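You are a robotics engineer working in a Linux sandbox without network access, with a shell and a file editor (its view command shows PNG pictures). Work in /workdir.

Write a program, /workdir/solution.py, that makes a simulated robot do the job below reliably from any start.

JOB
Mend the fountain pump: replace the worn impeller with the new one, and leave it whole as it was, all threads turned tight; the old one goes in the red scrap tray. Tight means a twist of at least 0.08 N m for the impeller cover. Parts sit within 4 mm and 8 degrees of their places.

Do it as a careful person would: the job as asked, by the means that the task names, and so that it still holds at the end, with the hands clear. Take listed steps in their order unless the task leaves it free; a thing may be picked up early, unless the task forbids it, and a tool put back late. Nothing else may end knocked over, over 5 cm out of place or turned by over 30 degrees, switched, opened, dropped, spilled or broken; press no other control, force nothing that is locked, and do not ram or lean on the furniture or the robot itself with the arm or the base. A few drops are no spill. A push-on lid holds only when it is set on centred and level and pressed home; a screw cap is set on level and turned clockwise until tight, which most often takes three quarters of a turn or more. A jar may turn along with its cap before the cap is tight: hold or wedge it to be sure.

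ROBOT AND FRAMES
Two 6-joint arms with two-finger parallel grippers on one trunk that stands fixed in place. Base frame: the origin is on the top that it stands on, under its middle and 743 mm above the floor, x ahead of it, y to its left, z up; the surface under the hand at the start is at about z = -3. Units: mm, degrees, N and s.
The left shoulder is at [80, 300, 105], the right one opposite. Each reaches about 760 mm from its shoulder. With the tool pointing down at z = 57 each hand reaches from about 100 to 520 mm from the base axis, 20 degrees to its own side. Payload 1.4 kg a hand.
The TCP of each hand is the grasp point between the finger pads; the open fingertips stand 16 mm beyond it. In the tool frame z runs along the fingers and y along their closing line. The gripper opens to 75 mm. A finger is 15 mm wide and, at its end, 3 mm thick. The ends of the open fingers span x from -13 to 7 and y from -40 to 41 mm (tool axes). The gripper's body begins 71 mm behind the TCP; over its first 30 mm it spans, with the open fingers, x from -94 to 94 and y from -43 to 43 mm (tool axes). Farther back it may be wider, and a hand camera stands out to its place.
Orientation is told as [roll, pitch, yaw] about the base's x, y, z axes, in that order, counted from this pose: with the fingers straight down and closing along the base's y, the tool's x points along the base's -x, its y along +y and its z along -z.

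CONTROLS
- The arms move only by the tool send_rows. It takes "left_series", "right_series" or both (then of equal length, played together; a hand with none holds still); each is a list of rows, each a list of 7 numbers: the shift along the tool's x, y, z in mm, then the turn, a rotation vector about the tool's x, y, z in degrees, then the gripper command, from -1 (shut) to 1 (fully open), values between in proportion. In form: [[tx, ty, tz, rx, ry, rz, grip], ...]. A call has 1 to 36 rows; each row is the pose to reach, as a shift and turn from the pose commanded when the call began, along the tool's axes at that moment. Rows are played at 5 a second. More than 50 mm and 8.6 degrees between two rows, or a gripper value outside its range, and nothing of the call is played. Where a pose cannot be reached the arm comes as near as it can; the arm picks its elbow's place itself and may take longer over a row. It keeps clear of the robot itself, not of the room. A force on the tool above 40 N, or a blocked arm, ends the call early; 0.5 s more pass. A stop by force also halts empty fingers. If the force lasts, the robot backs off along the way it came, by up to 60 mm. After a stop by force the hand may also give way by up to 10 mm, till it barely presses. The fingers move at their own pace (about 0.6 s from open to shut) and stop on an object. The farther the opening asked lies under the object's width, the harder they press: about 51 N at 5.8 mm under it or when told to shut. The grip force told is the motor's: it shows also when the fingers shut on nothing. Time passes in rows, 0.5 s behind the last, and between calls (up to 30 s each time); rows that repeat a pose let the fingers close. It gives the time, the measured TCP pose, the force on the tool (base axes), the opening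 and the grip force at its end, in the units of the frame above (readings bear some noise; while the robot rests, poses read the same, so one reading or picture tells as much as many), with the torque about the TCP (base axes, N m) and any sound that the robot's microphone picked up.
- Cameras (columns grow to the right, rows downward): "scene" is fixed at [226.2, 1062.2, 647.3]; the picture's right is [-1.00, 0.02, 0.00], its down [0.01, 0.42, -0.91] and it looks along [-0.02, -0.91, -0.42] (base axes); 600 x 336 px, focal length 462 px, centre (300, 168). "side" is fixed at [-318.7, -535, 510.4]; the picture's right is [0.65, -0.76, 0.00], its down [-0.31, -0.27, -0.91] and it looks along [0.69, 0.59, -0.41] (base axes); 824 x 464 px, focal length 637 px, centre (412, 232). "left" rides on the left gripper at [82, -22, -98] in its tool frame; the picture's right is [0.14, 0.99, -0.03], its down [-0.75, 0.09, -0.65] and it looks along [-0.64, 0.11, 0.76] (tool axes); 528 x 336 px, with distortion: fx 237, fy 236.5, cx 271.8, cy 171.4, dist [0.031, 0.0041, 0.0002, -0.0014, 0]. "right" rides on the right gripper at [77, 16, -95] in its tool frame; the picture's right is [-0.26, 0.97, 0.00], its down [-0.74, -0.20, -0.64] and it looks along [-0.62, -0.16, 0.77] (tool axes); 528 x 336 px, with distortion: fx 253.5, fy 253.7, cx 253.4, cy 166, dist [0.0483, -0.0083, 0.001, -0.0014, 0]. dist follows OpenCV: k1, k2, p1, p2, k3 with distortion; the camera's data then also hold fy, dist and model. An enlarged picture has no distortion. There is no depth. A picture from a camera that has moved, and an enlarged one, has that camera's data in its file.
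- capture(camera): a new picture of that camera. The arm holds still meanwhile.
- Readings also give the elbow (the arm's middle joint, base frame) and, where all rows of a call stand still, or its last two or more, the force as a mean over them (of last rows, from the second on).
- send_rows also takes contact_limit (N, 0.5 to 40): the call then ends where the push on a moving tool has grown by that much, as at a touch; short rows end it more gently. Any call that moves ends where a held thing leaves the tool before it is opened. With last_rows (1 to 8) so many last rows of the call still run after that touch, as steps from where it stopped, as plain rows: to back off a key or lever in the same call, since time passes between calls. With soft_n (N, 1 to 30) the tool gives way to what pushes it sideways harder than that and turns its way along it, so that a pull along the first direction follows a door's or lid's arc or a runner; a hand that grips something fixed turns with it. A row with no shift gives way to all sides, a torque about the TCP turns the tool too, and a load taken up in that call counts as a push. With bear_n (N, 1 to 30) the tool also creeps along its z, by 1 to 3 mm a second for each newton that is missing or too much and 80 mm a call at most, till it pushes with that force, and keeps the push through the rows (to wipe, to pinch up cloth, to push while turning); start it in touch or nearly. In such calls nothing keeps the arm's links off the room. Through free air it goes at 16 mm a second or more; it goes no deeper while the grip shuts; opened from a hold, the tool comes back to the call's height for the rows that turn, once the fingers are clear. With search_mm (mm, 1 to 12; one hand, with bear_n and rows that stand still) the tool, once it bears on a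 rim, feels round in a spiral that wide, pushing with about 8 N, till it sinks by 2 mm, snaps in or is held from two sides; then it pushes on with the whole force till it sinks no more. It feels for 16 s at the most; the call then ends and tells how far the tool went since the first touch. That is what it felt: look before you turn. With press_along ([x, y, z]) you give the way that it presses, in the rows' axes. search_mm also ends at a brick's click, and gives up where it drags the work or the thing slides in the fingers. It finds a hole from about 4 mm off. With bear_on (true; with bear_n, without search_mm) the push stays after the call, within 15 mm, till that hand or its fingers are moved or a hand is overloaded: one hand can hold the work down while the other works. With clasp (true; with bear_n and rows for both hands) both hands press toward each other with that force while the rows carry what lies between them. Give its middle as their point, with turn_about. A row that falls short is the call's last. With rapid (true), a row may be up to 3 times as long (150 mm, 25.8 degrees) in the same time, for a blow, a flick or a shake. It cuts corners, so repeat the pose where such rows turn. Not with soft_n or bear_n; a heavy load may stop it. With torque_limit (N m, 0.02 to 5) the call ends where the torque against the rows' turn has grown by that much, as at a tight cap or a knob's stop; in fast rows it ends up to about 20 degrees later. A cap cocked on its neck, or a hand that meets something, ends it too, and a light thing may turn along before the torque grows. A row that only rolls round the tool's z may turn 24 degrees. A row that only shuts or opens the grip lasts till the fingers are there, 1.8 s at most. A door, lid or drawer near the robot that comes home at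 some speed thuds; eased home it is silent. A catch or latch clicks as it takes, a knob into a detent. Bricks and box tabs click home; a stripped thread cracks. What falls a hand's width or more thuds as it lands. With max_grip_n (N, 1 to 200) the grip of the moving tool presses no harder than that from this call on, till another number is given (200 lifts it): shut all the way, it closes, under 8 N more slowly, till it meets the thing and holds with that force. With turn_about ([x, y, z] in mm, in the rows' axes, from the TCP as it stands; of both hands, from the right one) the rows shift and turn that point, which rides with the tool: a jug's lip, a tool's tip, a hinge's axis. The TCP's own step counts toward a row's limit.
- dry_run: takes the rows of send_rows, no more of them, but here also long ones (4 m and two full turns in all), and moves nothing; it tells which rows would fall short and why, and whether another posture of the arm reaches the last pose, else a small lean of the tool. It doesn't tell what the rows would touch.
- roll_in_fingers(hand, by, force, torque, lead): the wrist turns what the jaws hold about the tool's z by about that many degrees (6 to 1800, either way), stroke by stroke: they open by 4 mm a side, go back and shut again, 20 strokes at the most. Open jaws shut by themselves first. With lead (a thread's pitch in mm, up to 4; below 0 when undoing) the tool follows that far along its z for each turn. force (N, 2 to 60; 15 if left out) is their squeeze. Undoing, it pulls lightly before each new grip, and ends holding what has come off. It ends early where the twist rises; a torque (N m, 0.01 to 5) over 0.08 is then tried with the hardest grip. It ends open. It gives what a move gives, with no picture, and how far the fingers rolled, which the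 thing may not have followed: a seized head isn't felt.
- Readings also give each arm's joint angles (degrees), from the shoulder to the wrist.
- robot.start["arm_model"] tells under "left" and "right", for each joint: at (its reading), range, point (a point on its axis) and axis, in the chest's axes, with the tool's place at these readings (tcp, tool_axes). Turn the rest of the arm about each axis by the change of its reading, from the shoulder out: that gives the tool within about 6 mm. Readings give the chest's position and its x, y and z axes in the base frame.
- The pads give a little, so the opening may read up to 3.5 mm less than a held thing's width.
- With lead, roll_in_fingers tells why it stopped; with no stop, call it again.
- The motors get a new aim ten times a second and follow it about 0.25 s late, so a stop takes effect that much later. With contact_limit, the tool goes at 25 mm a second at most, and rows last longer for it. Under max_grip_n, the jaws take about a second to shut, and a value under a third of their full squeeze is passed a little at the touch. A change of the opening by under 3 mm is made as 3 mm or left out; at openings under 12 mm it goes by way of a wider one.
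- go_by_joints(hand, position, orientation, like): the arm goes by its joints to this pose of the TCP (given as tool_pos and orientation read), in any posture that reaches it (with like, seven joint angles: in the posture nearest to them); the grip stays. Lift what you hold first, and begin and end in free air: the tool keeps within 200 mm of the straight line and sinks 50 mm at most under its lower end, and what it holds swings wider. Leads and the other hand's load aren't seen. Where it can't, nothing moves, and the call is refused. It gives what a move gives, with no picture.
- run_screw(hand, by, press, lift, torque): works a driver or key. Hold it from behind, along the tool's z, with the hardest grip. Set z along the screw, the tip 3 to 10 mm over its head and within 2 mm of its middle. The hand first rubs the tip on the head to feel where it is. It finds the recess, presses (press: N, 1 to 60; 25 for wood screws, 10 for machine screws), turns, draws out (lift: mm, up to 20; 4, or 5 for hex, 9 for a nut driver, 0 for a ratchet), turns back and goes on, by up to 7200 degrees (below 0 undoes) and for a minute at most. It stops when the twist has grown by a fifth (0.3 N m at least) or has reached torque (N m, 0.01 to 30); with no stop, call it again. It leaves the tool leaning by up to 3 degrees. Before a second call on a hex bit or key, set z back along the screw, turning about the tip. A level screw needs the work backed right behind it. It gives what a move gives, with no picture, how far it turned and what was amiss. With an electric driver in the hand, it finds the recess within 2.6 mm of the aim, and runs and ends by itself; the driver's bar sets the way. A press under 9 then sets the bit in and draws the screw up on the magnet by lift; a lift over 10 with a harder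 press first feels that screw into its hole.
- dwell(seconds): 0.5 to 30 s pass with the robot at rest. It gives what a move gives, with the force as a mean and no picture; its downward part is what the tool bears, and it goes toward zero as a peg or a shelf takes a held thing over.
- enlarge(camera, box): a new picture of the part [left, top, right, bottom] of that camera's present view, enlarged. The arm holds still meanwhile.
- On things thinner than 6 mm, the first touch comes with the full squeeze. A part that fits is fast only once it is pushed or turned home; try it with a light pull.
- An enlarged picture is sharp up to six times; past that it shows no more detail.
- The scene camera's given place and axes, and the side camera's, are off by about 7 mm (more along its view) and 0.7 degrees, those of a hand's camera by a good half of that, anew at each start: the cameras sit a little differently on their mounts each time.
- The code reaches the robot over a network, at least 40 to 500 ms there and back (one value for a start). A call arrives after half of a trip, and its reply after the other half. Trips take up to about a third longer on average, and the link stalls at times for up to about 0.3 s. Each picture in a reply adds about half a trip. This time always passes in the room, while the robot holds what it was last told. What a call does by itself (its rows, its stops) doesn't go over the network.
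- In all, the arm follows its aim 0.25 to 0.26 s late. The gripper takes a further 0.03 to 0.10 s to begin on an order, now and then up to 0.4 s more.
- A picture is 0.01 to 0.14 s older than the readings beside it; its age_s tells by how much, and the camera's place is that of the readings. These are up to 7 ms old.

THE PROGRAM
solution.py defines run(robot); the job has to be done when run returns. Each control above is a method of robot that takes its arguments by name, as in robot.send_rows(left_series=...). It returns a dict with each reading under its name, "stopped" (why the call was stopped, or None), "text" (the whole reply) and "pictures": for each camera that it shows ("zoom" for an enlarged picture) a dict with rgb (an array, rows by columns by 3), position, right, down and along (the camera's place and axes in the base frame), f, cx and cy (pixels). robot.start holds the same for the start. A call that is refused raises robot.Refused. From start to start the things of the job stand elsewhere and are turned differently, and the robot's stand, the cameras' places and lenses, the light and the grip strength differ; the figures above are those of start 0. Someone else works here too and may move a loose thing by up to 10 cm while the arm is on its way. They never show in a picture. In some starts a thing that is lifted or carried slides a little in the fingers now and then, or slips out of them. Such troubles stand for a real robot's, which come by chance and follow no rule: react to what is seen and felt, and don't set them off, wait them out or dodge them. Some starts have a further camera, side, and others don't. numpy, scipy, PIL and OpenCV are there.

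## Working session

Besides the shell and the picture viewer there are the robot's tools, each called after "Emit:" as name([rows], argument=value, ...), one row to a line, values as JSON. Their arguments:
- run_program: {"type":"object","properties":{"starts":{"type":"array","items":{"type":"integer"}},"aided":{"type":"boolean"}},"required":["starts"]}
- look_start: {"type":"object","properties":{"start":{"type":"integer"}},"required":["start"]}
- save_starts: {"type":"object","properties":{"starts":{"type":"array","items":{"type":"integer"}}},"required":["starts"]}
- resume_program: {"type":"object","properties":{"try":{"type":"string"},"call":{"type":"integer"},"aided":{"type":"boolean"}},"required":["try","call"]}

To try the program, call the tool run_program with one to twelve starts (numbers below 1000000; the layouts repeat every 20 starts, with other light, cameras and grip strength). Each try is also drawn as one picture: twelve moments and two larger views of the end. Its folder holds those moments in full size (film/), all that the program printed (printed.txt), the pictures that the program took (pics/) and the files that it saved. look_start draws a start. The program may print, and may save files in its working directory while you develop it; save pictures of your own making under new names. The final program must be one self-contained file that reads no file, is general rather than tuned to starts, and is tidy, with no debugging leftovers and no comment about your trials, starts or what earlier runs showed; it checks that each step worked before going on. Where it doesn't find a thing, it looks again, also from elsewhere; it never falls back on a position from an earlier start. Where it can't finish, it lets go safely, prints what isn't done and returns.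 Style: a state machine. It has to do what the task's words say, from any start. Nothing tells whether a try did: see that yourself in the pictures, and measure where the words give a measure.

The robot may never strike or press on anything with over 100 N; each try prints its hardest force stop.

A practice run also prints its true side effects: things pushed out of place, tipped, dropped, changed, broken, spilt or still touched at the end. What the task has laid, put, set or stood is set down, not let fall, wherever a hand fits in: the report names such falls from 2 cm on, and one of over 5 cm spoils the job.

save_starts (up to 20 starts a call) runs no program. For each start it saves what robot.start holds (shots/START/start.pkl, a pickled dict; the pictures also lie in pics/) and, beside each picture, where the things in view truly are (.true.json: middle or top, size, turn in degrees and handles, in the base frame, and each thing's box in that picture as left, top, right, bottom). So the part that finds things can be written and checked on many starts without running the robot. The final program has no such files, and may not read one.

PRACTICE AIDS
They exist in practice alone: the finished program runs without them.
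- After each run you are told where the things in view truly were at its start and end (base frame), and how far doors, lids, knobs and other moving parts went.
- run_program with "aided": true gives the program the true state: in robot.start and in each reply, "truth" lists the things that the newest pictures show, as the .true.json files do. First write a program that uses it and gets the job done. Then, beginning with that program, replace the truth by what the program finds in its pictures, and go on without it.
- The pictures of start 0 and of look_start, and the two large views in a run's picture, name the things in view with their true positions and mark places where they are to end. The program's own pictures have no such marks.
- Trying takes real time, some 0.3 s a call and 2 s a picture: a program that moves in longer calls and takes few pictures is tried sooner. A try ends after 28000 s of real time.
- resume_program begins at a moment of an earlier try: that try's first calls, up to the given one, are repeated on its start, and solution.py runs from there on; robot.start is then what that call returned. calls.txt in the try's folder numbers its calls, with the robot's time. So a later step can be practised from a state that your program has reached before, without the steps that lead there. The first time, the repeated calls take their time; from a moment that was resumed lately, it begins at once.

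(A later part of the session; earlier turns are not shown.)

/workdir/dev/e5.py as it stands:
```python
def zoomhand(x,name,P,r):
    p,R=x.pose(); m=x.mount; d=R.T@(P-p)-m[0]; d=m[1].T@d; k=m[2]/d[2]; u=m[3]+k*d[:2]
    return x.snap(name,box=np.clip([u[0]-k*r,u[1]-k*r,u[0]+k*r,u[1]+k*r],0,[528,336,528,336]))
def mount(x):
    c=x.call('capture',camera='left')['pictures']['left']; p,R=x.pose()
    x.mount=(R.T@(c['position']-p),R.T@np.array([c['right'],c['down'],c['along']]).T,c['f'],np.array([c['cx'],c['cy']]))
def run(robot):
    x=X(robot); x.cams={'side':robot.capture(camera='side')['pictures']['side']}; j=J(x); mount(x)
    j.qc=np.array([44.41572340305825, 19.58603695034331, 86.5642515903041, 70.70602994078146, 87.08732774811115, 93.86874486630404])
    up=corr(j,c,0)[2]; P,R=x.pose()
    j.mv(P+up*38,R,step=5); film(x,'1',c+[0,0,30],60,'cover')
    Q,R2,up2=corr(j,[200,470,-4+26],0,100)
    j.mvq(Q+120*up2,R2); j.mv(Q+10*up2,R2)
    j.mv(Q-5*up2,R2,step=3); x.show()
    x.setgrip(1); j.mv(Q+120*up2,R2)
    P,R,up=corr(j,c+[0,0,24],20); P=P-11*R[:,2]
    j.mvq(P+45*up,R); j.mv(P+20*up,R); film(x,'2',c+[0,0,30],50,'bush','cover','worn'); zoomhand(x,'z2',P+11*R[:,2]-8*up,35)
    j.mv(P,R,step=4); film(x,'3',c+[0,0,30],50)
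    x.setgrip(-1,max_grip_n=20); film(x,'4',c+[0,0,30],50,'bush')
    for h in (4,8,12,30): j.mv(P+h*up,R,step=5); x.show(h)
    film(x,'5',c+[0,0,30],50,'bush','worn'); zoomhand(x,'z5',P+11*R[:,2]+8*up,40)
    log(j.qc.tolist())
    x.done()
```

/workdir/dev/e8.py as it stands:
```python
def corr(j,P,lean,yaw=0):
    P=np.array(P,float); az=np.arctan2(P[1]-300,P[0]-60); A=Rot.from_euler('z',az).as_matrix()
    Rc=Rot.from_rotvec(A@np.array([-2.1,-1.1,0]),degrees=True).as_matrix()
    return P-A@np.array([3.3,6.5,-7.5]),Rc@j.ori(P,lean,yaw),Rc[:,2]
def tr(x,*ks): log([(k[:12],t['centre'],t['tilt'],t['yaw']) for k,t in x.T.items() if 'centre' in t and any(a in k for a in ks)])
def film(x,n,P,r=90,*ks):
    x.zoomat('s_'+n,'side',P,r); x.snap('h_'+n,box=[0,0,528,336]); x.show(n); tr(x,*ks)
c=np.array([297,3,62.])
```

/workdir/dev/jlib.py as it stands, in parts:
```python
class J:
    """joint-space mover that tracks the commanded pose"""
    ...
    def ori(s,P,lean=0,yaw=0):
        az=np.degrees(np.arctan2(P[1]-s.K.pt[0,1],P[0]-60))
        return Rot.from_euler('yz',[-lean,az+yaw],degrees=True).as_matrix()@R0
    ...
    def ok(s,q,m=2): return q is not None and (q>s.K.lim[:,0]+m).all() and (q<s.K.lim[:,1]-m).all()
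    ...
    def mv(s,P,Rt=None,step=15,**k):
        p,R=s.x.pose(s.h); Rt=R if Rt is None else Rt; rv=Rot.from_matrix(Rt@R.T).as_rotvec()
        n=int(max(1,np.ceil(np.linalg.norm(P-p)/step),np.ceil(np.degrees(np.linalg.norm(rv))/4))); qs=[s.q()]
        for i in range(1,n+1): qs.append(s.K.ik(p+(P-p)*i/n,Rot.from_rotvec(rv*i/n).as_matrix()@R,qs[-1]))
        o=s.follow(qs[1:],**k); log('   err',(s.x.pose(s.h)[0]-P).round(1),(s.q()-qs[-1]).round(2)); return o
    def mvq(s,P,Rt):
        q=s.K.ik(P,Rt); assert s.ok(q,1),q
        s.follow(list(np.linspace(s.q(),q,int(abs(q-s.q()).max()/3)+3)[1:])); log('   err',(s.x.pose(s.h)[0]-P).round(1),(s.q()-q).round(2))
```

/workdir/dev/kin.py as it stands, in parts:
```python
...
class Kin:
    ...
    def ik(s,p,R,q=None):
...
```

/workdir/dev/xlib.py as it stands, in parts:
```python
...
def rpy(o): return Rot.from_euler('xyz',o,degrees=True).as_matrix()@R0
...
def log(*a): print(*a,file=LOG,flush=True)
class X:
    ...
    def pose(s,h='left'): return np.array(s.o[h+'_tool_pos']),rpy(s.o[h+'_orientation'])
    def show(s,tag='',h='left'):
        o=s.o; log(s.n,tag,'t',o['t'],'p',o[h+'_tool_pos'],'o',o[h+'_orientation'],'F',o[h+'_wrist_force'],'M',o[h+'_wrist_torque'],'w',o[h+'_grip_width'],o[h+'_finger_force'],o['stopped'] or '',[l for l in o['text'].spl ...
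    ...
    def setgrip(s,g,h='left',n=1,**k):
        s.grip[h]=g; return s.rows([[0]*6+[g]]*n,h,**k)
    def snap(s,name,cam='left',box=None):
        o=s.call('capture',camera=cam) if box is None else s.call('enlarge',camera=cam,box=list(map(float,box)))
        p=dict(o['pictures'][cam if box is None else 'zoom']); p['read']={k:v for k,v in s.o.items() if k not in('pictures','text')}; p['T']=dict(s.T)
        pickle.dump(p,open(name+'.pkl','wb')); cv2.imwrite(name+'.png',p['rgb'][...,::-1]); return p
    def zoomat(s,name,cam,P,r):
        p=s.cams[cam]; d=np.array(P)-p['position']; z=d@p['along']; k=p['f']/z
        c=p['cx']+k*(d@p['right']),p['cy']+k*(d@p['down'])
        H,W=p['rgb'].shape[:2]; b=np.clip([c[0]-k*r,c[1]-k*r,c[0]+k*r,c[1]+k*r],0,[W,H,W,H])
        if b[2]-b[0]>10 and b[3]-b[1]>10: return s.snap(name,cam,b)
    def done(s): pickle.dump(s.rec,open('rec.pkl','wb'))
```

View /workdir/pics/m.png

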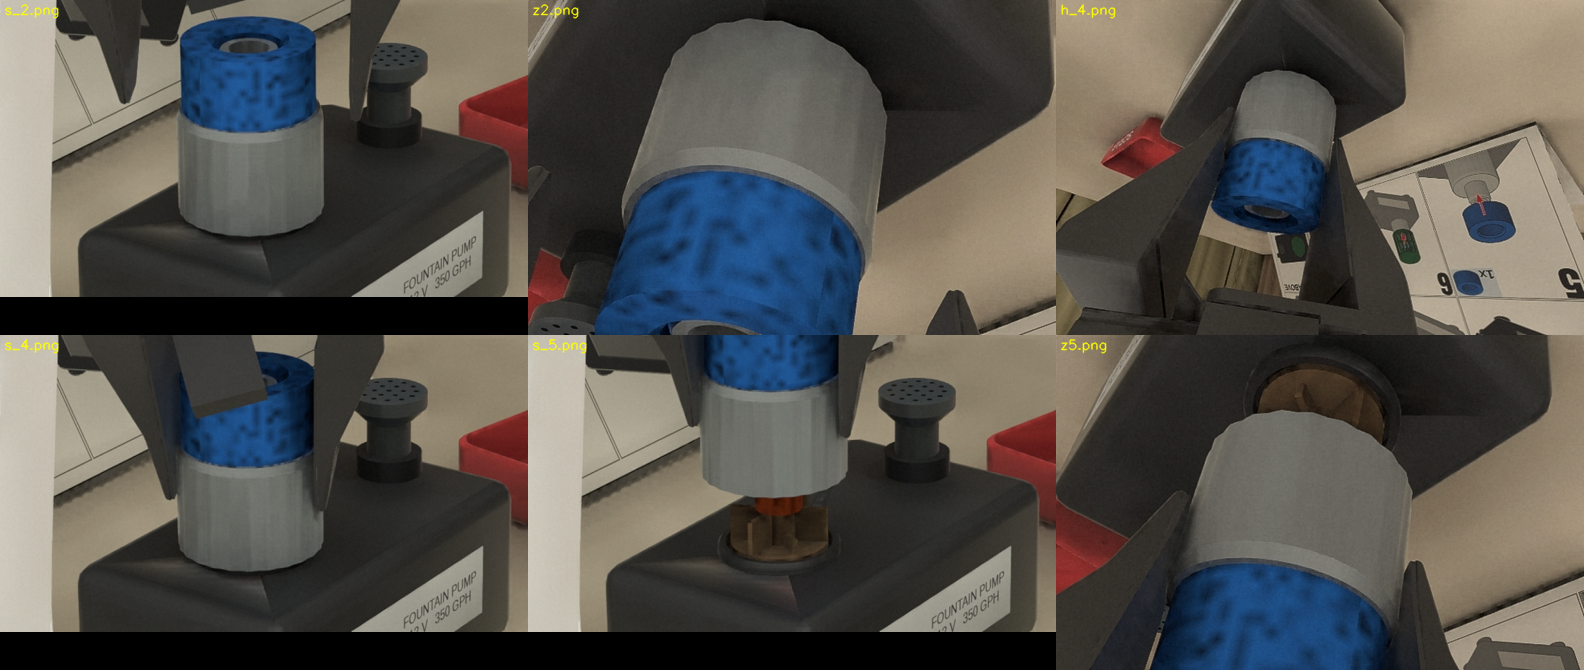

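```bash
cd /workdir; python3 - <<'E'
s=open('dev/e5.py').read()
a=s.index("    j.qc=np"); b=s.index("    j.mvq(Q+120")
s=s[:a]+"""    j.qc=np.array([50.9169891235712, 11.161171883283355, 88.69562684374715, 58.240649486888316, 87.26196146802201, 0.0041644507325478974]); x.grip['left']=-1
    up=corr(j,c,0)[2]; P,R=x.pose()
    j.mv(P+up*18,R,step=5)
    Q,R2,up2=corr(j,[200,480,-4+31],20)
"""+s[b:]
s=s.replace("    log(j.qc.tolist())","""    Q,R2,up2=corr(j,[330,300,-4+8],20); Q=Q-11*R2[:,2]
    j.mvq(Q+110*up2,R2); j.mv(Q+10*up2,R2); j.mv(Q-5*up2,R2,step=3); x.show(); x.setgrip(0); j.mv(Q+20*up2,R2); x.snap('h_6',box=[0,0,528,336]); tr(x,'bush'); j.mv(Q+110*up2,R2); x.setgrip(1)
    P,R,up=corr(j,c+[0,0,11],20); P=P-11*R[:,2]
    j.mvq(P+45*up,R); j.mv(P+20*up,R); film(x,'7',c+[0,0,20],40); zoomhand(x,'z7',P+11*R[:,2],35)
    j.mv(P,R,step=4)
    x.setgrip(-1,max_grip_n=20); film(x,'8',c+[0,0,30],50,'worn')
    for h in (4,8,12,30,70): j.mv(P+h*up,R,step=5); x.show(h)
    film(x,'9',c+[0,0,40],60,'worn'); zoomhand(x,'z9',P+11*R[:,2]+25*up,55)
    log(j.qc.tolist())""")
open('dev/e5.py','w').write(s)
E
cat dev/xlib.py dev/kin.py dev/jlib.py dev/e8.py dev/e5.py > solution.py
```

```text
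(no output)
```

Emit:
resume_program(try="010_start8", call=98, aided=true)

```text
start 8: the program ran to its end; ended at 207 s after 51 calls; force stops 0; side effects: pump impeller worn is still touched; picture: runs/011_start8/film.png
truly, at the start (base frame, mm): new impeller middle [240.0, 138.0, 21.0], turned -1.0 degrees; foam ring middle [297.0, 3.0, 110.0], turned -77.0 degrees; impeller cover middle [297.0, 3.0, 91.0], turned -77.0 degrees; strainer cage middle [297.0, 3.0, 97.0], turned -77.0 degrees; red scrap tray top [348.0, -252.0, 0.0], turned -86.0 degrees; scrap tray middle [348.0, -252.0, 10.0], turned -86.0 degrees; pump motor middle [305.0, -31.0, 44.0], turned -77.0 degrees; pump leaflet middle [600.0, -62.0, 129.0], turned -76.0 degrees
truly, at the end (base frame, mm): new impeller middle [240.0, 138.0, 21.0], turned -1.0 degrees; shaft bushing middle [328.0, 296.0, 2.0], turned -23.0 degrees; foam ring middle [205.0, 471.0, 44.0], turned 70.0 degrees; impeller cover middle [205.0, 470.0, 24.0], turned 70.0 degrees; strainer cage middle [304.0, 412.0, 30.0], turned 1.0 degrees; worn impeller middle [296.0, 5.0, 108.0], turned -74.0 degrees; red scrap tray top [348.0, -252.0, 0.0], turned -86.0 degrees; pump motor middle [306.0, -30.0, 44.0], turned -76.0 degrees; scrap tray middle [348.0, -252.0, 10.0], turned -86.0 degrees; pump leaflet middle [600.0, -62.0, 129.0], turned -76.0 degrees
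```

```bash
cd /workdir; cat runs/011*/log.txt | grep -v err | sed 's/\.0\b//g; s/ o \[[^]]*\]//; s/ M \[[^]]*\]//' | cut -c1-300; cd runs/011*; python3 ../../dev/plot.py 3 z2.png s_4.png z5.png s_7.png z7.png s_8.png s_9.png z9.png h_6.png
```

```text
5  t 152.1 p [201.2, 471, 33.5] F [-1.1, -0.8, 11] w 48.2 18.4  
11 2 t 164.3 p [286.1, 7.9, 124.2] F [-0.1, 0.4, 4.1] w 75 0.1  
[('impeller cov', [205, 470, 24], 0, 70), ('worn impelle', [297, 4, 53], 0, -76), ('shaft bushin', [297, 4, 84], 0, -76)]
15 3 t 166.4 p [287.8, 4.6, 106.2] F [0.4, 0.4, 3.1] w 75 0  
[]
18 4 t 170.5 p [287.9, 4.8, 103] F [0, 1, 1.9] w 14.4 20.2  
[('shaft bushin', [298, 4, 84], 0, -74)]
19 4 t 171.5 p [288.7, 5.6, 107.4] F [-0.4, 0.6, -4.4] w 14.4 20.5  
20 8 t 172.3 p [287.3, 4.1, 111.8] F [-2.1, 1.9, -4.3] w 14.4 20  
21 12 t 173 p [288.6, 6.1, 115.3] F [-0.4, 0.1, -3.6] w 14.4 20.1  
22 30 t 174.4 p [288.3, 5.8, 131.9] F [0.2, 2.3, -4.5] w 14.4 20  
24 5 t 174.4 p [288.3, 5.8, 131.9] F [0.2, 2.3, -4.5] w 14.4 20  
[('worn impelle', [297, 4, 53], 0, -76), ('shaft bushin', [297, 6, 112], 1, -74)]
28  t 182.6 p [321.2, 294.5, 18.5] F [0.3, 1.2, 6] w 14.4 20.2  
[('shaft bushin', [328, 296, 2], 0, -23)]
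37 7 t 193.5 p [287.1, 7.6, 111.2] F [-1.2, -0.8, 3.8] w 75 0.1  
[]
42 8 t 198.5 p [287.7, 4.5, 90.3] F [-1, 3.7, 0.9] w 31.8 18  
[('worn impelle', [297, 4, 53], 0, -76)]
43 4 t 199.5 p [288.8, 5.3, 91.2] F [-3.2, 2.8, -8.1] w 31.8 18  
44 8 t 200.6 p [287.7, 5.1, 92] F [-0.8, 2.5, -8.3] w 31.8 17.9  
45 12 t 201.8 p [288.5, 5.9, 94.9] F [-4.2, 4.8, -10.1] w 31.8 17.9  
46 30 t 203.6 p [287.2, 4.8, 109] F [-2.5, 2.5, -11.3] w 31.8 18.3  
47 70 t 206.3 p [286.5, 9, 147.5] F [-4.2, 4.1, -8.9] w 31.6 17.2  
49 9 t 206.3 p [286.5, 9, 147.5] F [-4.2, 4.1, -8.9] w 31.6 17.2  
[('worn impelle', [296, 5, 108], 5, -74)]
[50.67842191450068, 13.176898328401418, 82.02984211464255, 64.4987938073881, 87.31879985293699, -0.21854899688638135]
```

View /workdir/pics/m.png

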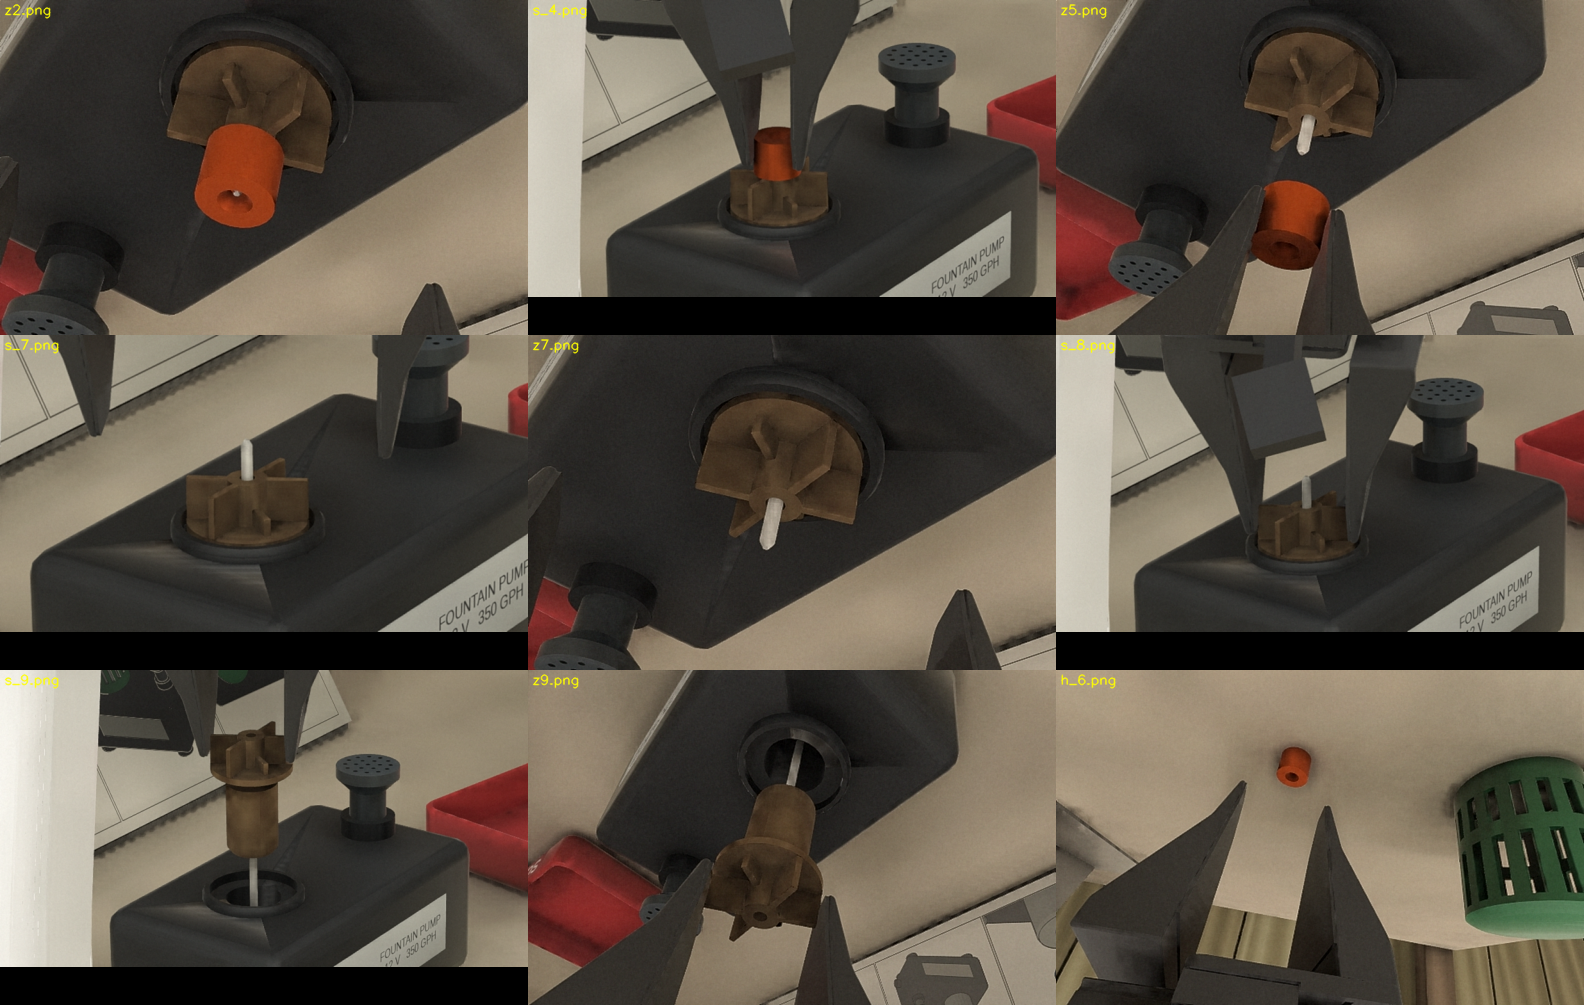

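```bash
cd /workdir
python3 - <<'E'
s=open('dev/e5.py').read()
open('dev/e8.py','a').write(s[:s.index('def run')])
E
cat > dev/e6.py <<'E'
def run(robot):
    x=X(robot); x.cams={k:robot.capture(camera=k)['pictures'][k] for k in('side','scene')}; j=J(x); mount(x)
    j.qc=np.array([50.67842191450068, 13.176898328401418, 82.02984211464255, 64.4987938073881, 87.31879985293699, -0.21854899688638135]); x.grip['left']=-1
    up=corr(j,c,0)[2]; P,R=x.pose()
    j.mv(P+up*30+[0,-3,0],R,step=5); film(x,'1',c+[0,0,60],60,'worn')
    Q,R2,up2=corr(j,[200,-100,-4+45],20); Q=Q-11*R2[:,2]
    j.mvq(Q+110*up2,R2); j.mv(Q+10*up2,R2); j.mv(Q-5*up2,R2,step=3); x.show(); x.setgrip(1); j.mv(Q+20*up2,R2); zoomhand(x,'z1',Q-25*up2,40); tr(x,'worn'); j.mv(Q+110*up2,R2)
    P,R,up=corr(j,c+[0,0,11],20); P=P-11*R[:,2]
    j.mvq(P+75*up,R); zoomhand(x,'z2',P+11*R[:,2],35); j.mv(P+25*up,R); film(x,'3',c+[0,0,10],35,'motor'); zoomhand(x,'z3',P+11*R[:,2],35); x.zoomat('t_3','scene',c,50)
    j.mv(P+75*up,R)
    n=np.array([240,138,21.])
    for yaw in (0,50):
        P,R,up=corr(j,n+[0,0,50],20,yaw); j.mvq(P+90*up,R); j.mv(P,R); zoomhand(x,f'n{yaw}',P-50*up,40); x.snap(f'h_n{yaw}',box=[0,0,528,336]); j.mv(P+90*up,R)
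    x.zoomat('s_n','side',n,35); x.zoomat('t_n','scene',n,50)
    P=np.array([330,130,140.])
    for yaw in (60,-30):
        j.mvq(P,rpy([0,0,yaw])); x.zoomat(f's_f{yaw}','side',P+[0,0,55],90); x.zoomat(f's_g{yaw}','side',P,40); x.show()
    x.snap('f75',box=[150,50,390,200])
    log(j.qc.tolist())
    x.done()
E
cat dev/xlib.py dev/kin.py dev/jlib.py dev/e8.py dev/e6.py > solution.py
```

```text
(no output)
```

Emit:
resume_program(try="011_start8", call=149, aided=true)

```text
start 8: the program ran to its end; ended at 251 s after 40 calls; force stops 0; side effects: none; picture: runs/012_start8/film.png
truly, at the start (base frame, mm): new impeller middle [240.0, 138.0, 21.0], turned -1.0 degrees; foam ring middle [297.0, 3.0, 110.0], turned -77.0 degrees; impeller cover middle [297.0, 3.0, 91.0], turned -77.0 degrees; strainer cage middle [297.0, 3.0, 97.0], turned -77.0 degrees; red scrap tray top [348.0, -252.0, 0.0], turned -86.0 degrees; scrap tray middle [348.0, -252.0, 10.0], turned -86.0 degrees; pump motor middle [305.0, -31.0, 44.0], turned -77.0 degrees; pump leaflet middle [600.0, -62.0, 129.0], turned -76.0 degrees
truly, at the end (base frame, mm): new impeller middle [240.0, 138.0, 21.0], turned -1.0 degrees; shaft bushing middle [328.0, 296.0, 2.0], turned -23.0 degrees; foam ring middle [205.0, 471.0, 44.0], turned 70.0 degrees; impeller cover middle [205.0, 470.0, 24.0], turned 70.0 degrees; strainer cage middle [304.0, 412.0, 30.0], turned 1.0 degrees; worn impeller middle [204.0, -99.0, 21.0], turned -92.0 degrees; red scrap tray top [348.0, -252.0, 0.0], turned -86.0 degrees; scrap tray middle [348.0, -252.0, 10.0], turned -86.0 degrees; pump motor middle [306.0, -30.0, 44.0], turned -76.0 degrees; pump leaflet middle [600.0, -62.0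, 129.0], turned -76.0 degrees
```

```bash
cd /workdir; cat runs/012*/log.txt | grep -v err | sed 's/\.0\b//g; s/ M \[[^]]*\]//' | cut -c1-300; cd runs/012*; python3 ../../dev/plot.py 3 z3.png n0.png s_n.png s_f60.png s_f-30.png f75.png
```

```text
4 1 t 208.9 p [286.3, 7.1, 177.9] o [-2.3, -18.4, -51.1] F [-3.9, 6.8, -5] w 31.6 17.3  
[('worn impelle', [297, 5, 139], 5, -74)]
7  t 215 p [194.4, -97.4, 61.4] o [-2, -22, -69.9] F [0.2, -1.5, 7.9] w 31.6 17.6  
[('worn impelle', [204, -99, 21], 0, -92)]
16 3 t 223.6 p [285.9, 6.5, 112.5] o [-2.5, -19.6, -50.8] F [4.8, -5.6, 2.1] w 74.8 0.1  
[('pump motor', [306, -30, 44], 0, -76)]
34  t 243.9 p [328.4, 131.5, 140.2] o [0.3, -0.3, 59.6] F [-6.7, 1.7, -4] w 74.8 0  
37  t 250.6 p [328, 131.2, 141.4] o [-0.2, 0.3, -29.2] F [-6, 4.9, -4.1] w 74.8 0.1  
[32.23792340607891, 21.290249198796126, 76.15353768660329, 83.36001024497125, 89.29913371394613, 1.3853681792942256]
```

View /workdir/pics/m.png

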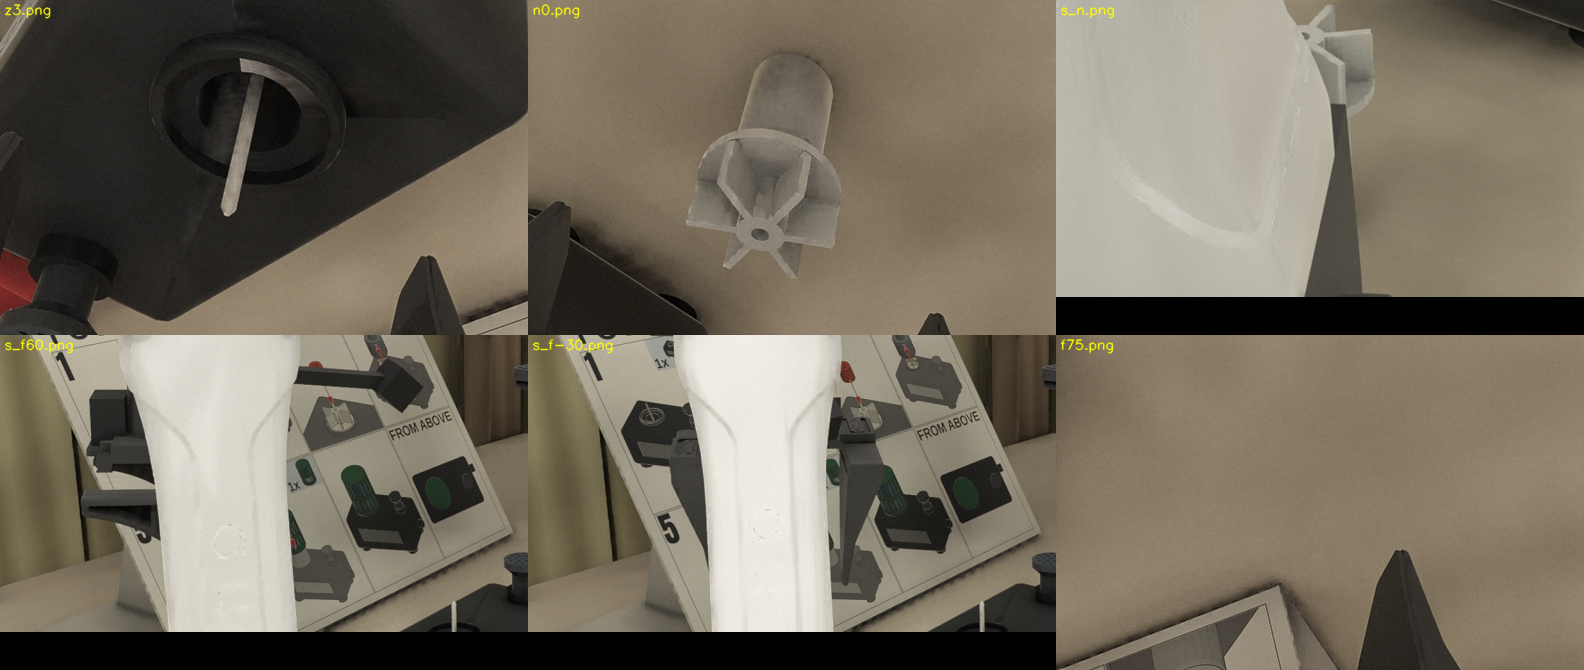

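```bash
cd /workdir; cat > dev/e7.py <<'E'
def zh(x,name,P,r,h):
    p,R=x.pose(h); m=x.mounts[h]; d=R.T@(P-p)-m[0]; d=m[1].T@d; k=m[2]/d[2]; u=m[3]+k*d[:2]; r=np.array(r)*[1,1]
    return x.snap(name,cam=h,box=np.clip([*(u-k*r),*(u+k*r)],0,[528,336,528,336]))
def run(robot):
    x=X(robot); x.cams=robot.start['pictures']; x.mounts={}
    c=np.array(x.T['strainer cage']['centre'])
    for h in('left','right'):
        k=x.cams[h]; p,R=x.pose(h); x.mounts[h]=(R.T@(k['position']-p),R.T@np.array([k['right'],k['down'],k['along']]).T,k['f'],np.array([k['cx'],k['cy']]))
    for h,sg in(('left',1),('right',-1)):
        j=J(x,h)
        P0=np.array([250,340*sg,150.]); j.mv(P0,rpy([0,0,0]))
        zh(x,f'f75_{h}',P0-[0,0,5],(50,25),h)
        if h=='left' and x.cams['scene']['position'][2]<500:
            x.zoomat('s_f0','scene',P0+[30,0,45],75); x.zoomat('s_g0','scene',P0+[0,37,0],30)
            j.mv(P0,rpy([0,0,-90])); x.zoomat('s_f90','scene',P0+[0,0,45],75); j.mv(P0,rpy([0,0,0]))
        x.setgrip(-.4,h); zh(x,f'f20_{h}',P0-[0,0,5],(30,20),h); x.setgrip(1,h)
        P=np.array([280,295*sg,200.]); j.mvq(P,j.ori(P,20))
        for dz,lean,yaw in [(75,30,0),(75,20,0),(75,20,45),(75,20,-45),(65,10,0),(60,0,90),(60,0,0),(60,0,-90),(75,21,0),(25,20,0),(75,19,0)]:
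            P=c+[0,0,dz]; R=j.ori(P,lean,yaw)
            if dz>60: P=P+25*R[:,0]*[1,1,0]
            if dz<50: P=P+70*R[:,0]*[1,1,0]
            if j.ok(j.K.ik(P,R)):
                j.mvq(P,R); zh(x,f'c_{h}_{dz}_{lean}_{yaw}',c,60,h)
        P=np.array([280,295*sg,200.]); j.mvq(P,j.ori(P,20))
    x.done()
E
cat dev/xlib.py dev/kin.py dev/jlib.py dev/e7.py > solution.py
```

```text
(no output)
```

Emit:
run_program(starts=[2,13,17,4,27], aided=true)

```text
start 2: the program ran to its end; ended at 99 s after 50 calls; force stops 0; side effects: none; picture: runs/013_start2/film.png
truly, at the start (base frame, mm): new impeller middle [231.0, 218.0, 22.0], turned -69.0 degrees; foam ring middle [337.0, 92.0, 111.0], turned -105.0 degrees; impeller cover middle [337.0, 92.0, 91.0], turned -105.0 degrees; strainer cage middle [337.0, 92.0, 97.0], turned -105.0 degrees; scrap tray middle [301.0, -212.0, 11.0], turned -106.0 degrees; pump leaflet middle [549.0, 91.0, 129.0], turned -86.0 degrees; pump motor middle [328.0, 58.0, 45.0], turned -105.0 degrees
truly, at the end (base frame, mm): new impeller middle [231.0, 218.0, 22.0], turned -69.0 degrees; foam ring middle [337.0, 92.0, 111.0], turned -105.0 degrees; impeller cover middle [337.0, 92.0, 91.0], turned -105.0 degrees; strainer cage middle [337.0, 92.0, 97.0], turned -105.0 degrees; scrap tray middle [301.0, -212.0, 11.0], turned -106.0 degrees; pump motor middle [328.0, 58.0, 45.0], turned -105.0 degrees; pump leaflet middle [549.0, 91.0, 129.0], turned -86.0 degrees

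start 13: the program ran to its end; ended at 103 s after 51 calls; force stops 0; side effects: none; picture: runs/013_start13/film.png
truly, at the start (base frame, mm): new impeller middle [365.0, -68.0, 19.0], turned -173.0 degrees; foam ring middle [292.0, 50.0, 108.0], turned -98.0 degrees; impeller cover middle [292.0, 50.0, 88.0], turned -98.0 degrees; strainer cage middle [292.0, 50.0, 94.0], turned -98.0 degrees; red scrap tray top [298.0, -222.0, -2.0], turned -110.0 degrees; scrap tray middle [298.0, -222.0, 8.0], turned -110.0 degrees; pump motor middle [287.0, 15.0, 42.0], turned -98.0 degrees; pump leaflet middle [577.0, -32.0, 126.0], turned -88.0 degrees
truly, at the end (base frame, mm): new impeller middle [365.0, -68.0, 19.0], turned -173.0 degrees; foam ring middle [292.0, 50.0, 108.0], turned -98.0 degrees; impeller cover middle [292.0, 50.0, 88.0], turned -98.0 degrees; strainer cage middle [292.0, 50.0, 94.0], turned -98.0 degrees; red scrap tray top [298.0, -222.0, -2.0], turned -110.0 degrees; scrap tray middle [298.0, -222.0, 8.0], turned -110.0 degrees; pump motor middle [287.0, 15.0, 42.0], turned -98.0 degrees; pump leaflet middle [577.0, -32.0, 126.0], turned -88.0 degrees

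start 17: the program ran to its end; ended at 118 s after 57 calls; force stops 0; side effects: none; picture: runs/013_start17/film.png
truly, at the start (base frame, mm): new impeller middle [237.0, 222.0, 25.0], turned -70.0 degrees; foam ring middle [245.0, 82.0, 114.0], turned -86.0 degrees; impeller cover middle [245.0, 82.0, 95.0], turned -86.0 degrees; strainer cage middle [245.0, 82.0, 101.0], turned -86.0 degrees; red scrap tray top [289.0, -247.0, 4.0], turned -100.0 degrees; scrap tray middle [289.0, -247.0, 14.0], turned -100.0 degrees; pump motor middle [248.0, 46.0, 48.0], turned -86.0 degrees; pump leaflet middle [540.0, 84.0, 132.0], turned -72.0 degrees
truly, at the end (base frame, mm): new impeller middle [237.0, 222.0, 25.0], turned -70.0 degrees; foam ring middle [245.0, 82.0, 114.0], turned -86.0 degrees; impeller cover middle [245.0, 82.0, 95.0], turned -86.0 degrees; strainer cage middle [245.0, 82.0, 101.0], turned -86.0 degrees; red scrap tray top [289.0, -247.0, 4.0], turned -100.0 degrees; scrap tray middle [289.0, -247.0, 14.0], turned -100.0 degrees; pump motor middle [248.0, 46.0, 48.0], turned -86.0 degrees; pump leaflet middle [540.0, 84.0, 132.0], turned -72.0 degrees

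start 4: the program ran to its end; ended at 116 s after 50 calls; force stops 0; side effects: none; picture: runs/013_start4/film.png
truly, at the start (base frame, mm): new impeller middle [252.0, 349.0, 20.0], turned -149.0 degrees; foam ring middle [278.0, 79.0, 109.0], turned -94.0 degrees; impeller cover middle [278.0, 79.0, 90.0], turned -94.0 degrees; strainer cage middle [278.0, 79.0, 96.0], turned -94.0 degrees; red scrap tray top [271.0, -234.0, -1.0], turned -98.0 degrees; scrap tray middle [271.0, -234.0, 9.0], turned -98.0 degrees; pump leaflet middle [587.0, 169.0, 127.0], turned -102.0 degrees; pump motor middle [275.0, 44.0, 43.0], turned -94.0 degrees
truly, at the end (base frame, mm): new impeller middle [252.0, 349.0, 20.0], turned -149.0 degrees; foam ring middle [278.0, 79.0, 109.0], turned -94.0 degrees; impeller cover middle [278.0, 79.0, 90.0], turned -94.0 degrees; strainer cage middle [278.0, 79.0, 96.0], turned -94.0 degrees; red scrap tray top [271.0, -234.0, -1.0], turned -98.0 degrees; scrap tray middle [271.0, -234.0, 9.0], turned -98.0 degrees; pump motor middle [275.0, 44.0, 43.0], turned -94.0 degrees; pump leaflet middle [587.0, 169.0, 127.0], turned -102.0 degrees

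start 27: the program ran to its end; ended at 114 s after 52 calls; force stops 0; side effects: none; picture: runs/013_start27/film.png
truly, at the start (base frame, mm): new impeller middle [335.0, 237.0, 23.0], turned -169.0 degrees; foam ring middle [269.0, 74.0, 112.0], turned -82.0 degrees; impeller cover middle [269.0, 74.0, 92.0], turned -82.0 degrees; strainer cage middle [269.0, 74.0, 98.0], turned -82.0 degrees; red scrap tray top [294.0, -201.0, 2.0], turned -102.0 degrees; scrap tray middle [294.0, -201.0, 12.0], turned -102.0 degrees; pump motor middle [274.0, 38.0, 46.0], turned -82.0 degrees; pump leaflet middle [578.0, -9.0, 130.0], turned -95.0 degrees
truly, at the end (base frame, mm): new impeller middle [335.0, 237.0, 23.0], turned -169.0 degrees; foam ring middle [269.0, 74.0, 112.0], turned -82.0 degrees; impeller cover middle [269.0, 74.0, 92.0], turned -82.0 degrees; strainer cage middle [269.0, 74.0, 98.0], turned -82.0 degrees; red scrap tray top [294.0, -201.0, 2.0], turned -102.0 degrees; scrap tray middle [294.0, -201.0, 12.0], turned -102.0 degrees; pump motor middle [274.0, 38.0, 46.0], turned -82.0 degrees; pump leaflet middle [578.0, -9.0, 130.0], turned -95.0 degrees
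```

```bash
cd /workdir; cd runs; python3 ../dev/plot.py 3 013_start2/s_*.png 013_start2/f75_left.png 013_start4/f75_right.png 013_start4/f20_right.png
```

```text
(no output)
```

View /workdir/pics/m.png

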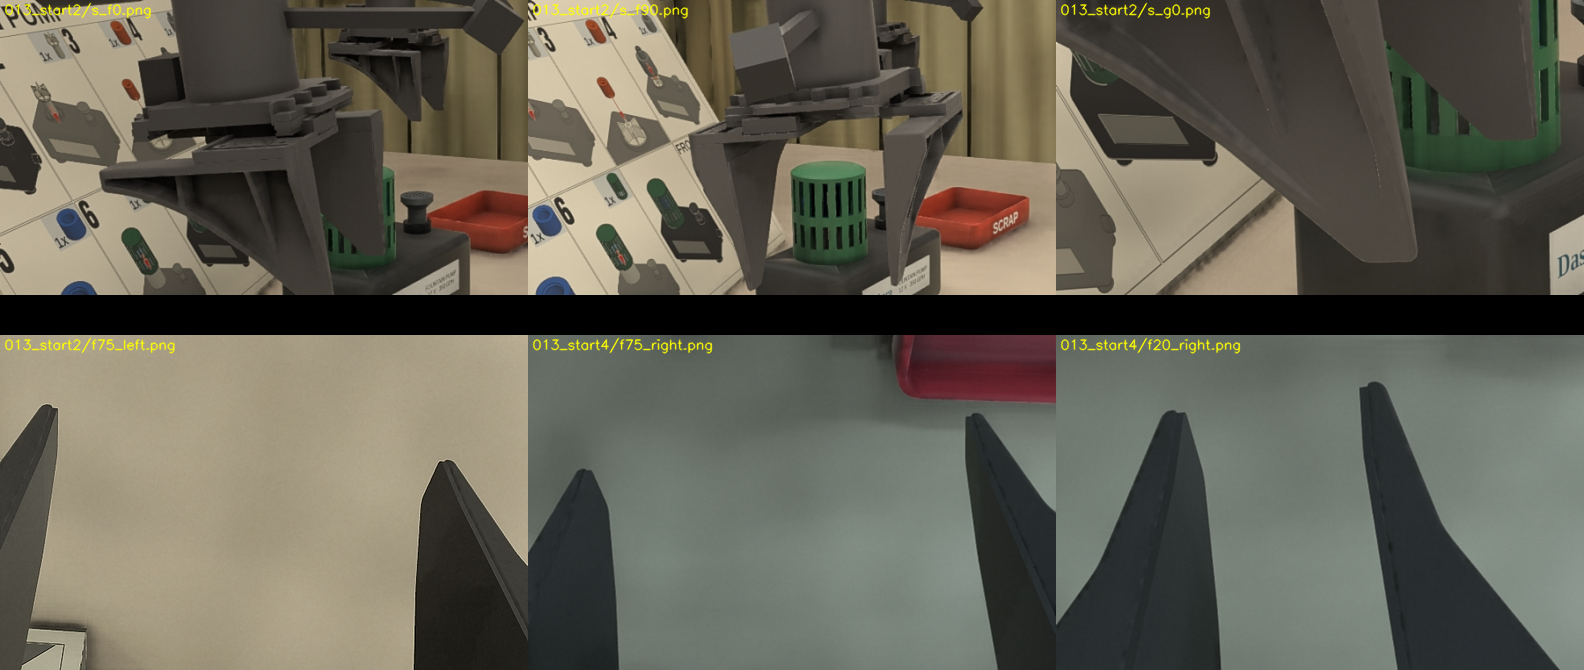

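```bash
cd /workdir; cat > dev/t4.py <<'E'
import pickle,sys,glob,json; sys.path.insert(0,'dev')
import numpy as np, cv2
np.set_printoptions(precision=2,suppress=True,linewidth=160)
G=[];Tb=[];Rd=[]
for s in range(20):
    d=pickle.load(open(f'shots/{s}/start.pkl','rb'))
    for cam in('scene','side'):
        im=d['pictures'][cam]['rgb'].astype(float)+6; L=np.log(im)
        T={t['name']:t for t in json.load(open(f'shots/{s}/pics/000_{cam}.true.json'))['things']}
        def px(n,m=0):
            b=T[n]['box']; return L[max(0,b[1]-m):b[3]+m,max(0,b[0]-m):b[2]+m].reshape(-1,3)
        f=lambda l:[np.median(l[:,1]-l[:,0]),np.median(l[:,1]-l[:,2]),np.exp(np.median(l[:,1]))]
        l=px('strainer cage'); k=l[:,1]-l[:,0]; G.append(f(l[k>np.percentile(k,50)]))
        l=px('pump motor',8); k=l.sum(1); Tb.append(f(l[k>np.percentile(k,60)]))
        if 'box' in T.get('scrap tray',{}): l=px('scrap tray'); k=l[:,0]-l[:,1]; Rd.append(f(l[k>np.percentile(k,70)]))
for n,a in(('green',G),('table',Tb),('red',Rd)): print(n,*np.percentile(a,[0,10,50,90,100],axis=0).T)
print('diff',*np.percentile(np.array(G)-Tb,[0,10,50,90,100],axis=0).T)
for f,pts in (('011_start8/z2',[(240,160),(215,200),(300,140),(200,70),(400,100)]),('011_start8/z5',[(230,210),(230,255)]),('010_start8/z2',[(220,230),(230,90)])):
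    im=cv2.blur(cv2.imread(f'runs/{f}.png')[...,::-1],(7,7)).astype(float)+6
    for u,v in pts: l=np.log(im[v,u]); print(f,u,v,im[v,u]-6,np.array([l[1]-l[0],l[1]-l[2]]))
E
python3 dev/t4.py
```

```text
green [0.31 0.4  0.47 0.57 0.66] [0.21 0.23 0.32 0.39 0.47] [ 45.5  55.9  73.   98.5 133. ]
table [-0.2  -0.12 -0.06  0.02  0.04] [0.02 0.05 0.11 0.25 0.34] [ 97.  107.  129.5 152.5 177. ]
red [-1.16 -1.06 -0.94 -0.74 -0.47] [-0.18 -0.09  0.07  0.28  0.44] [28.  32.  40.5 51.  63. ]
diff [0.45 0.47 0.51 0.59 0.65] [-0.01  0.12  0.18  0.25  0.28] [-108.    -90.1   -55.75  -21.8   -14.  ]
011_start8/z2 240 160 [156.  59.  22.] [-0.91  0.84]
011_start8/z2 215 200 [148.  57.  23.] [-0.89  0.78]
011_start8/z2 300 140 [59. 44. 30.] [-0.26  0.33]
011_start8/z2 200 70 [78. 59. 40.] [-0.26  0.35]
011_start8/z2 400 100 [37. 35. 33.] [-0.05  0.05]
011_start8/z5 230 210 [150.  56.  20.] [-0.92  0.87]
011_start8/z5 230 255 [68. 24. 10.] [-0.9   0.63]
010_start8/z2 220 230 [ 31.  80. 136.] [ 0.84 -0.5 ]
010_start8/z2 230 90 [105. 104.  98.] [-0.01  0.06]
```

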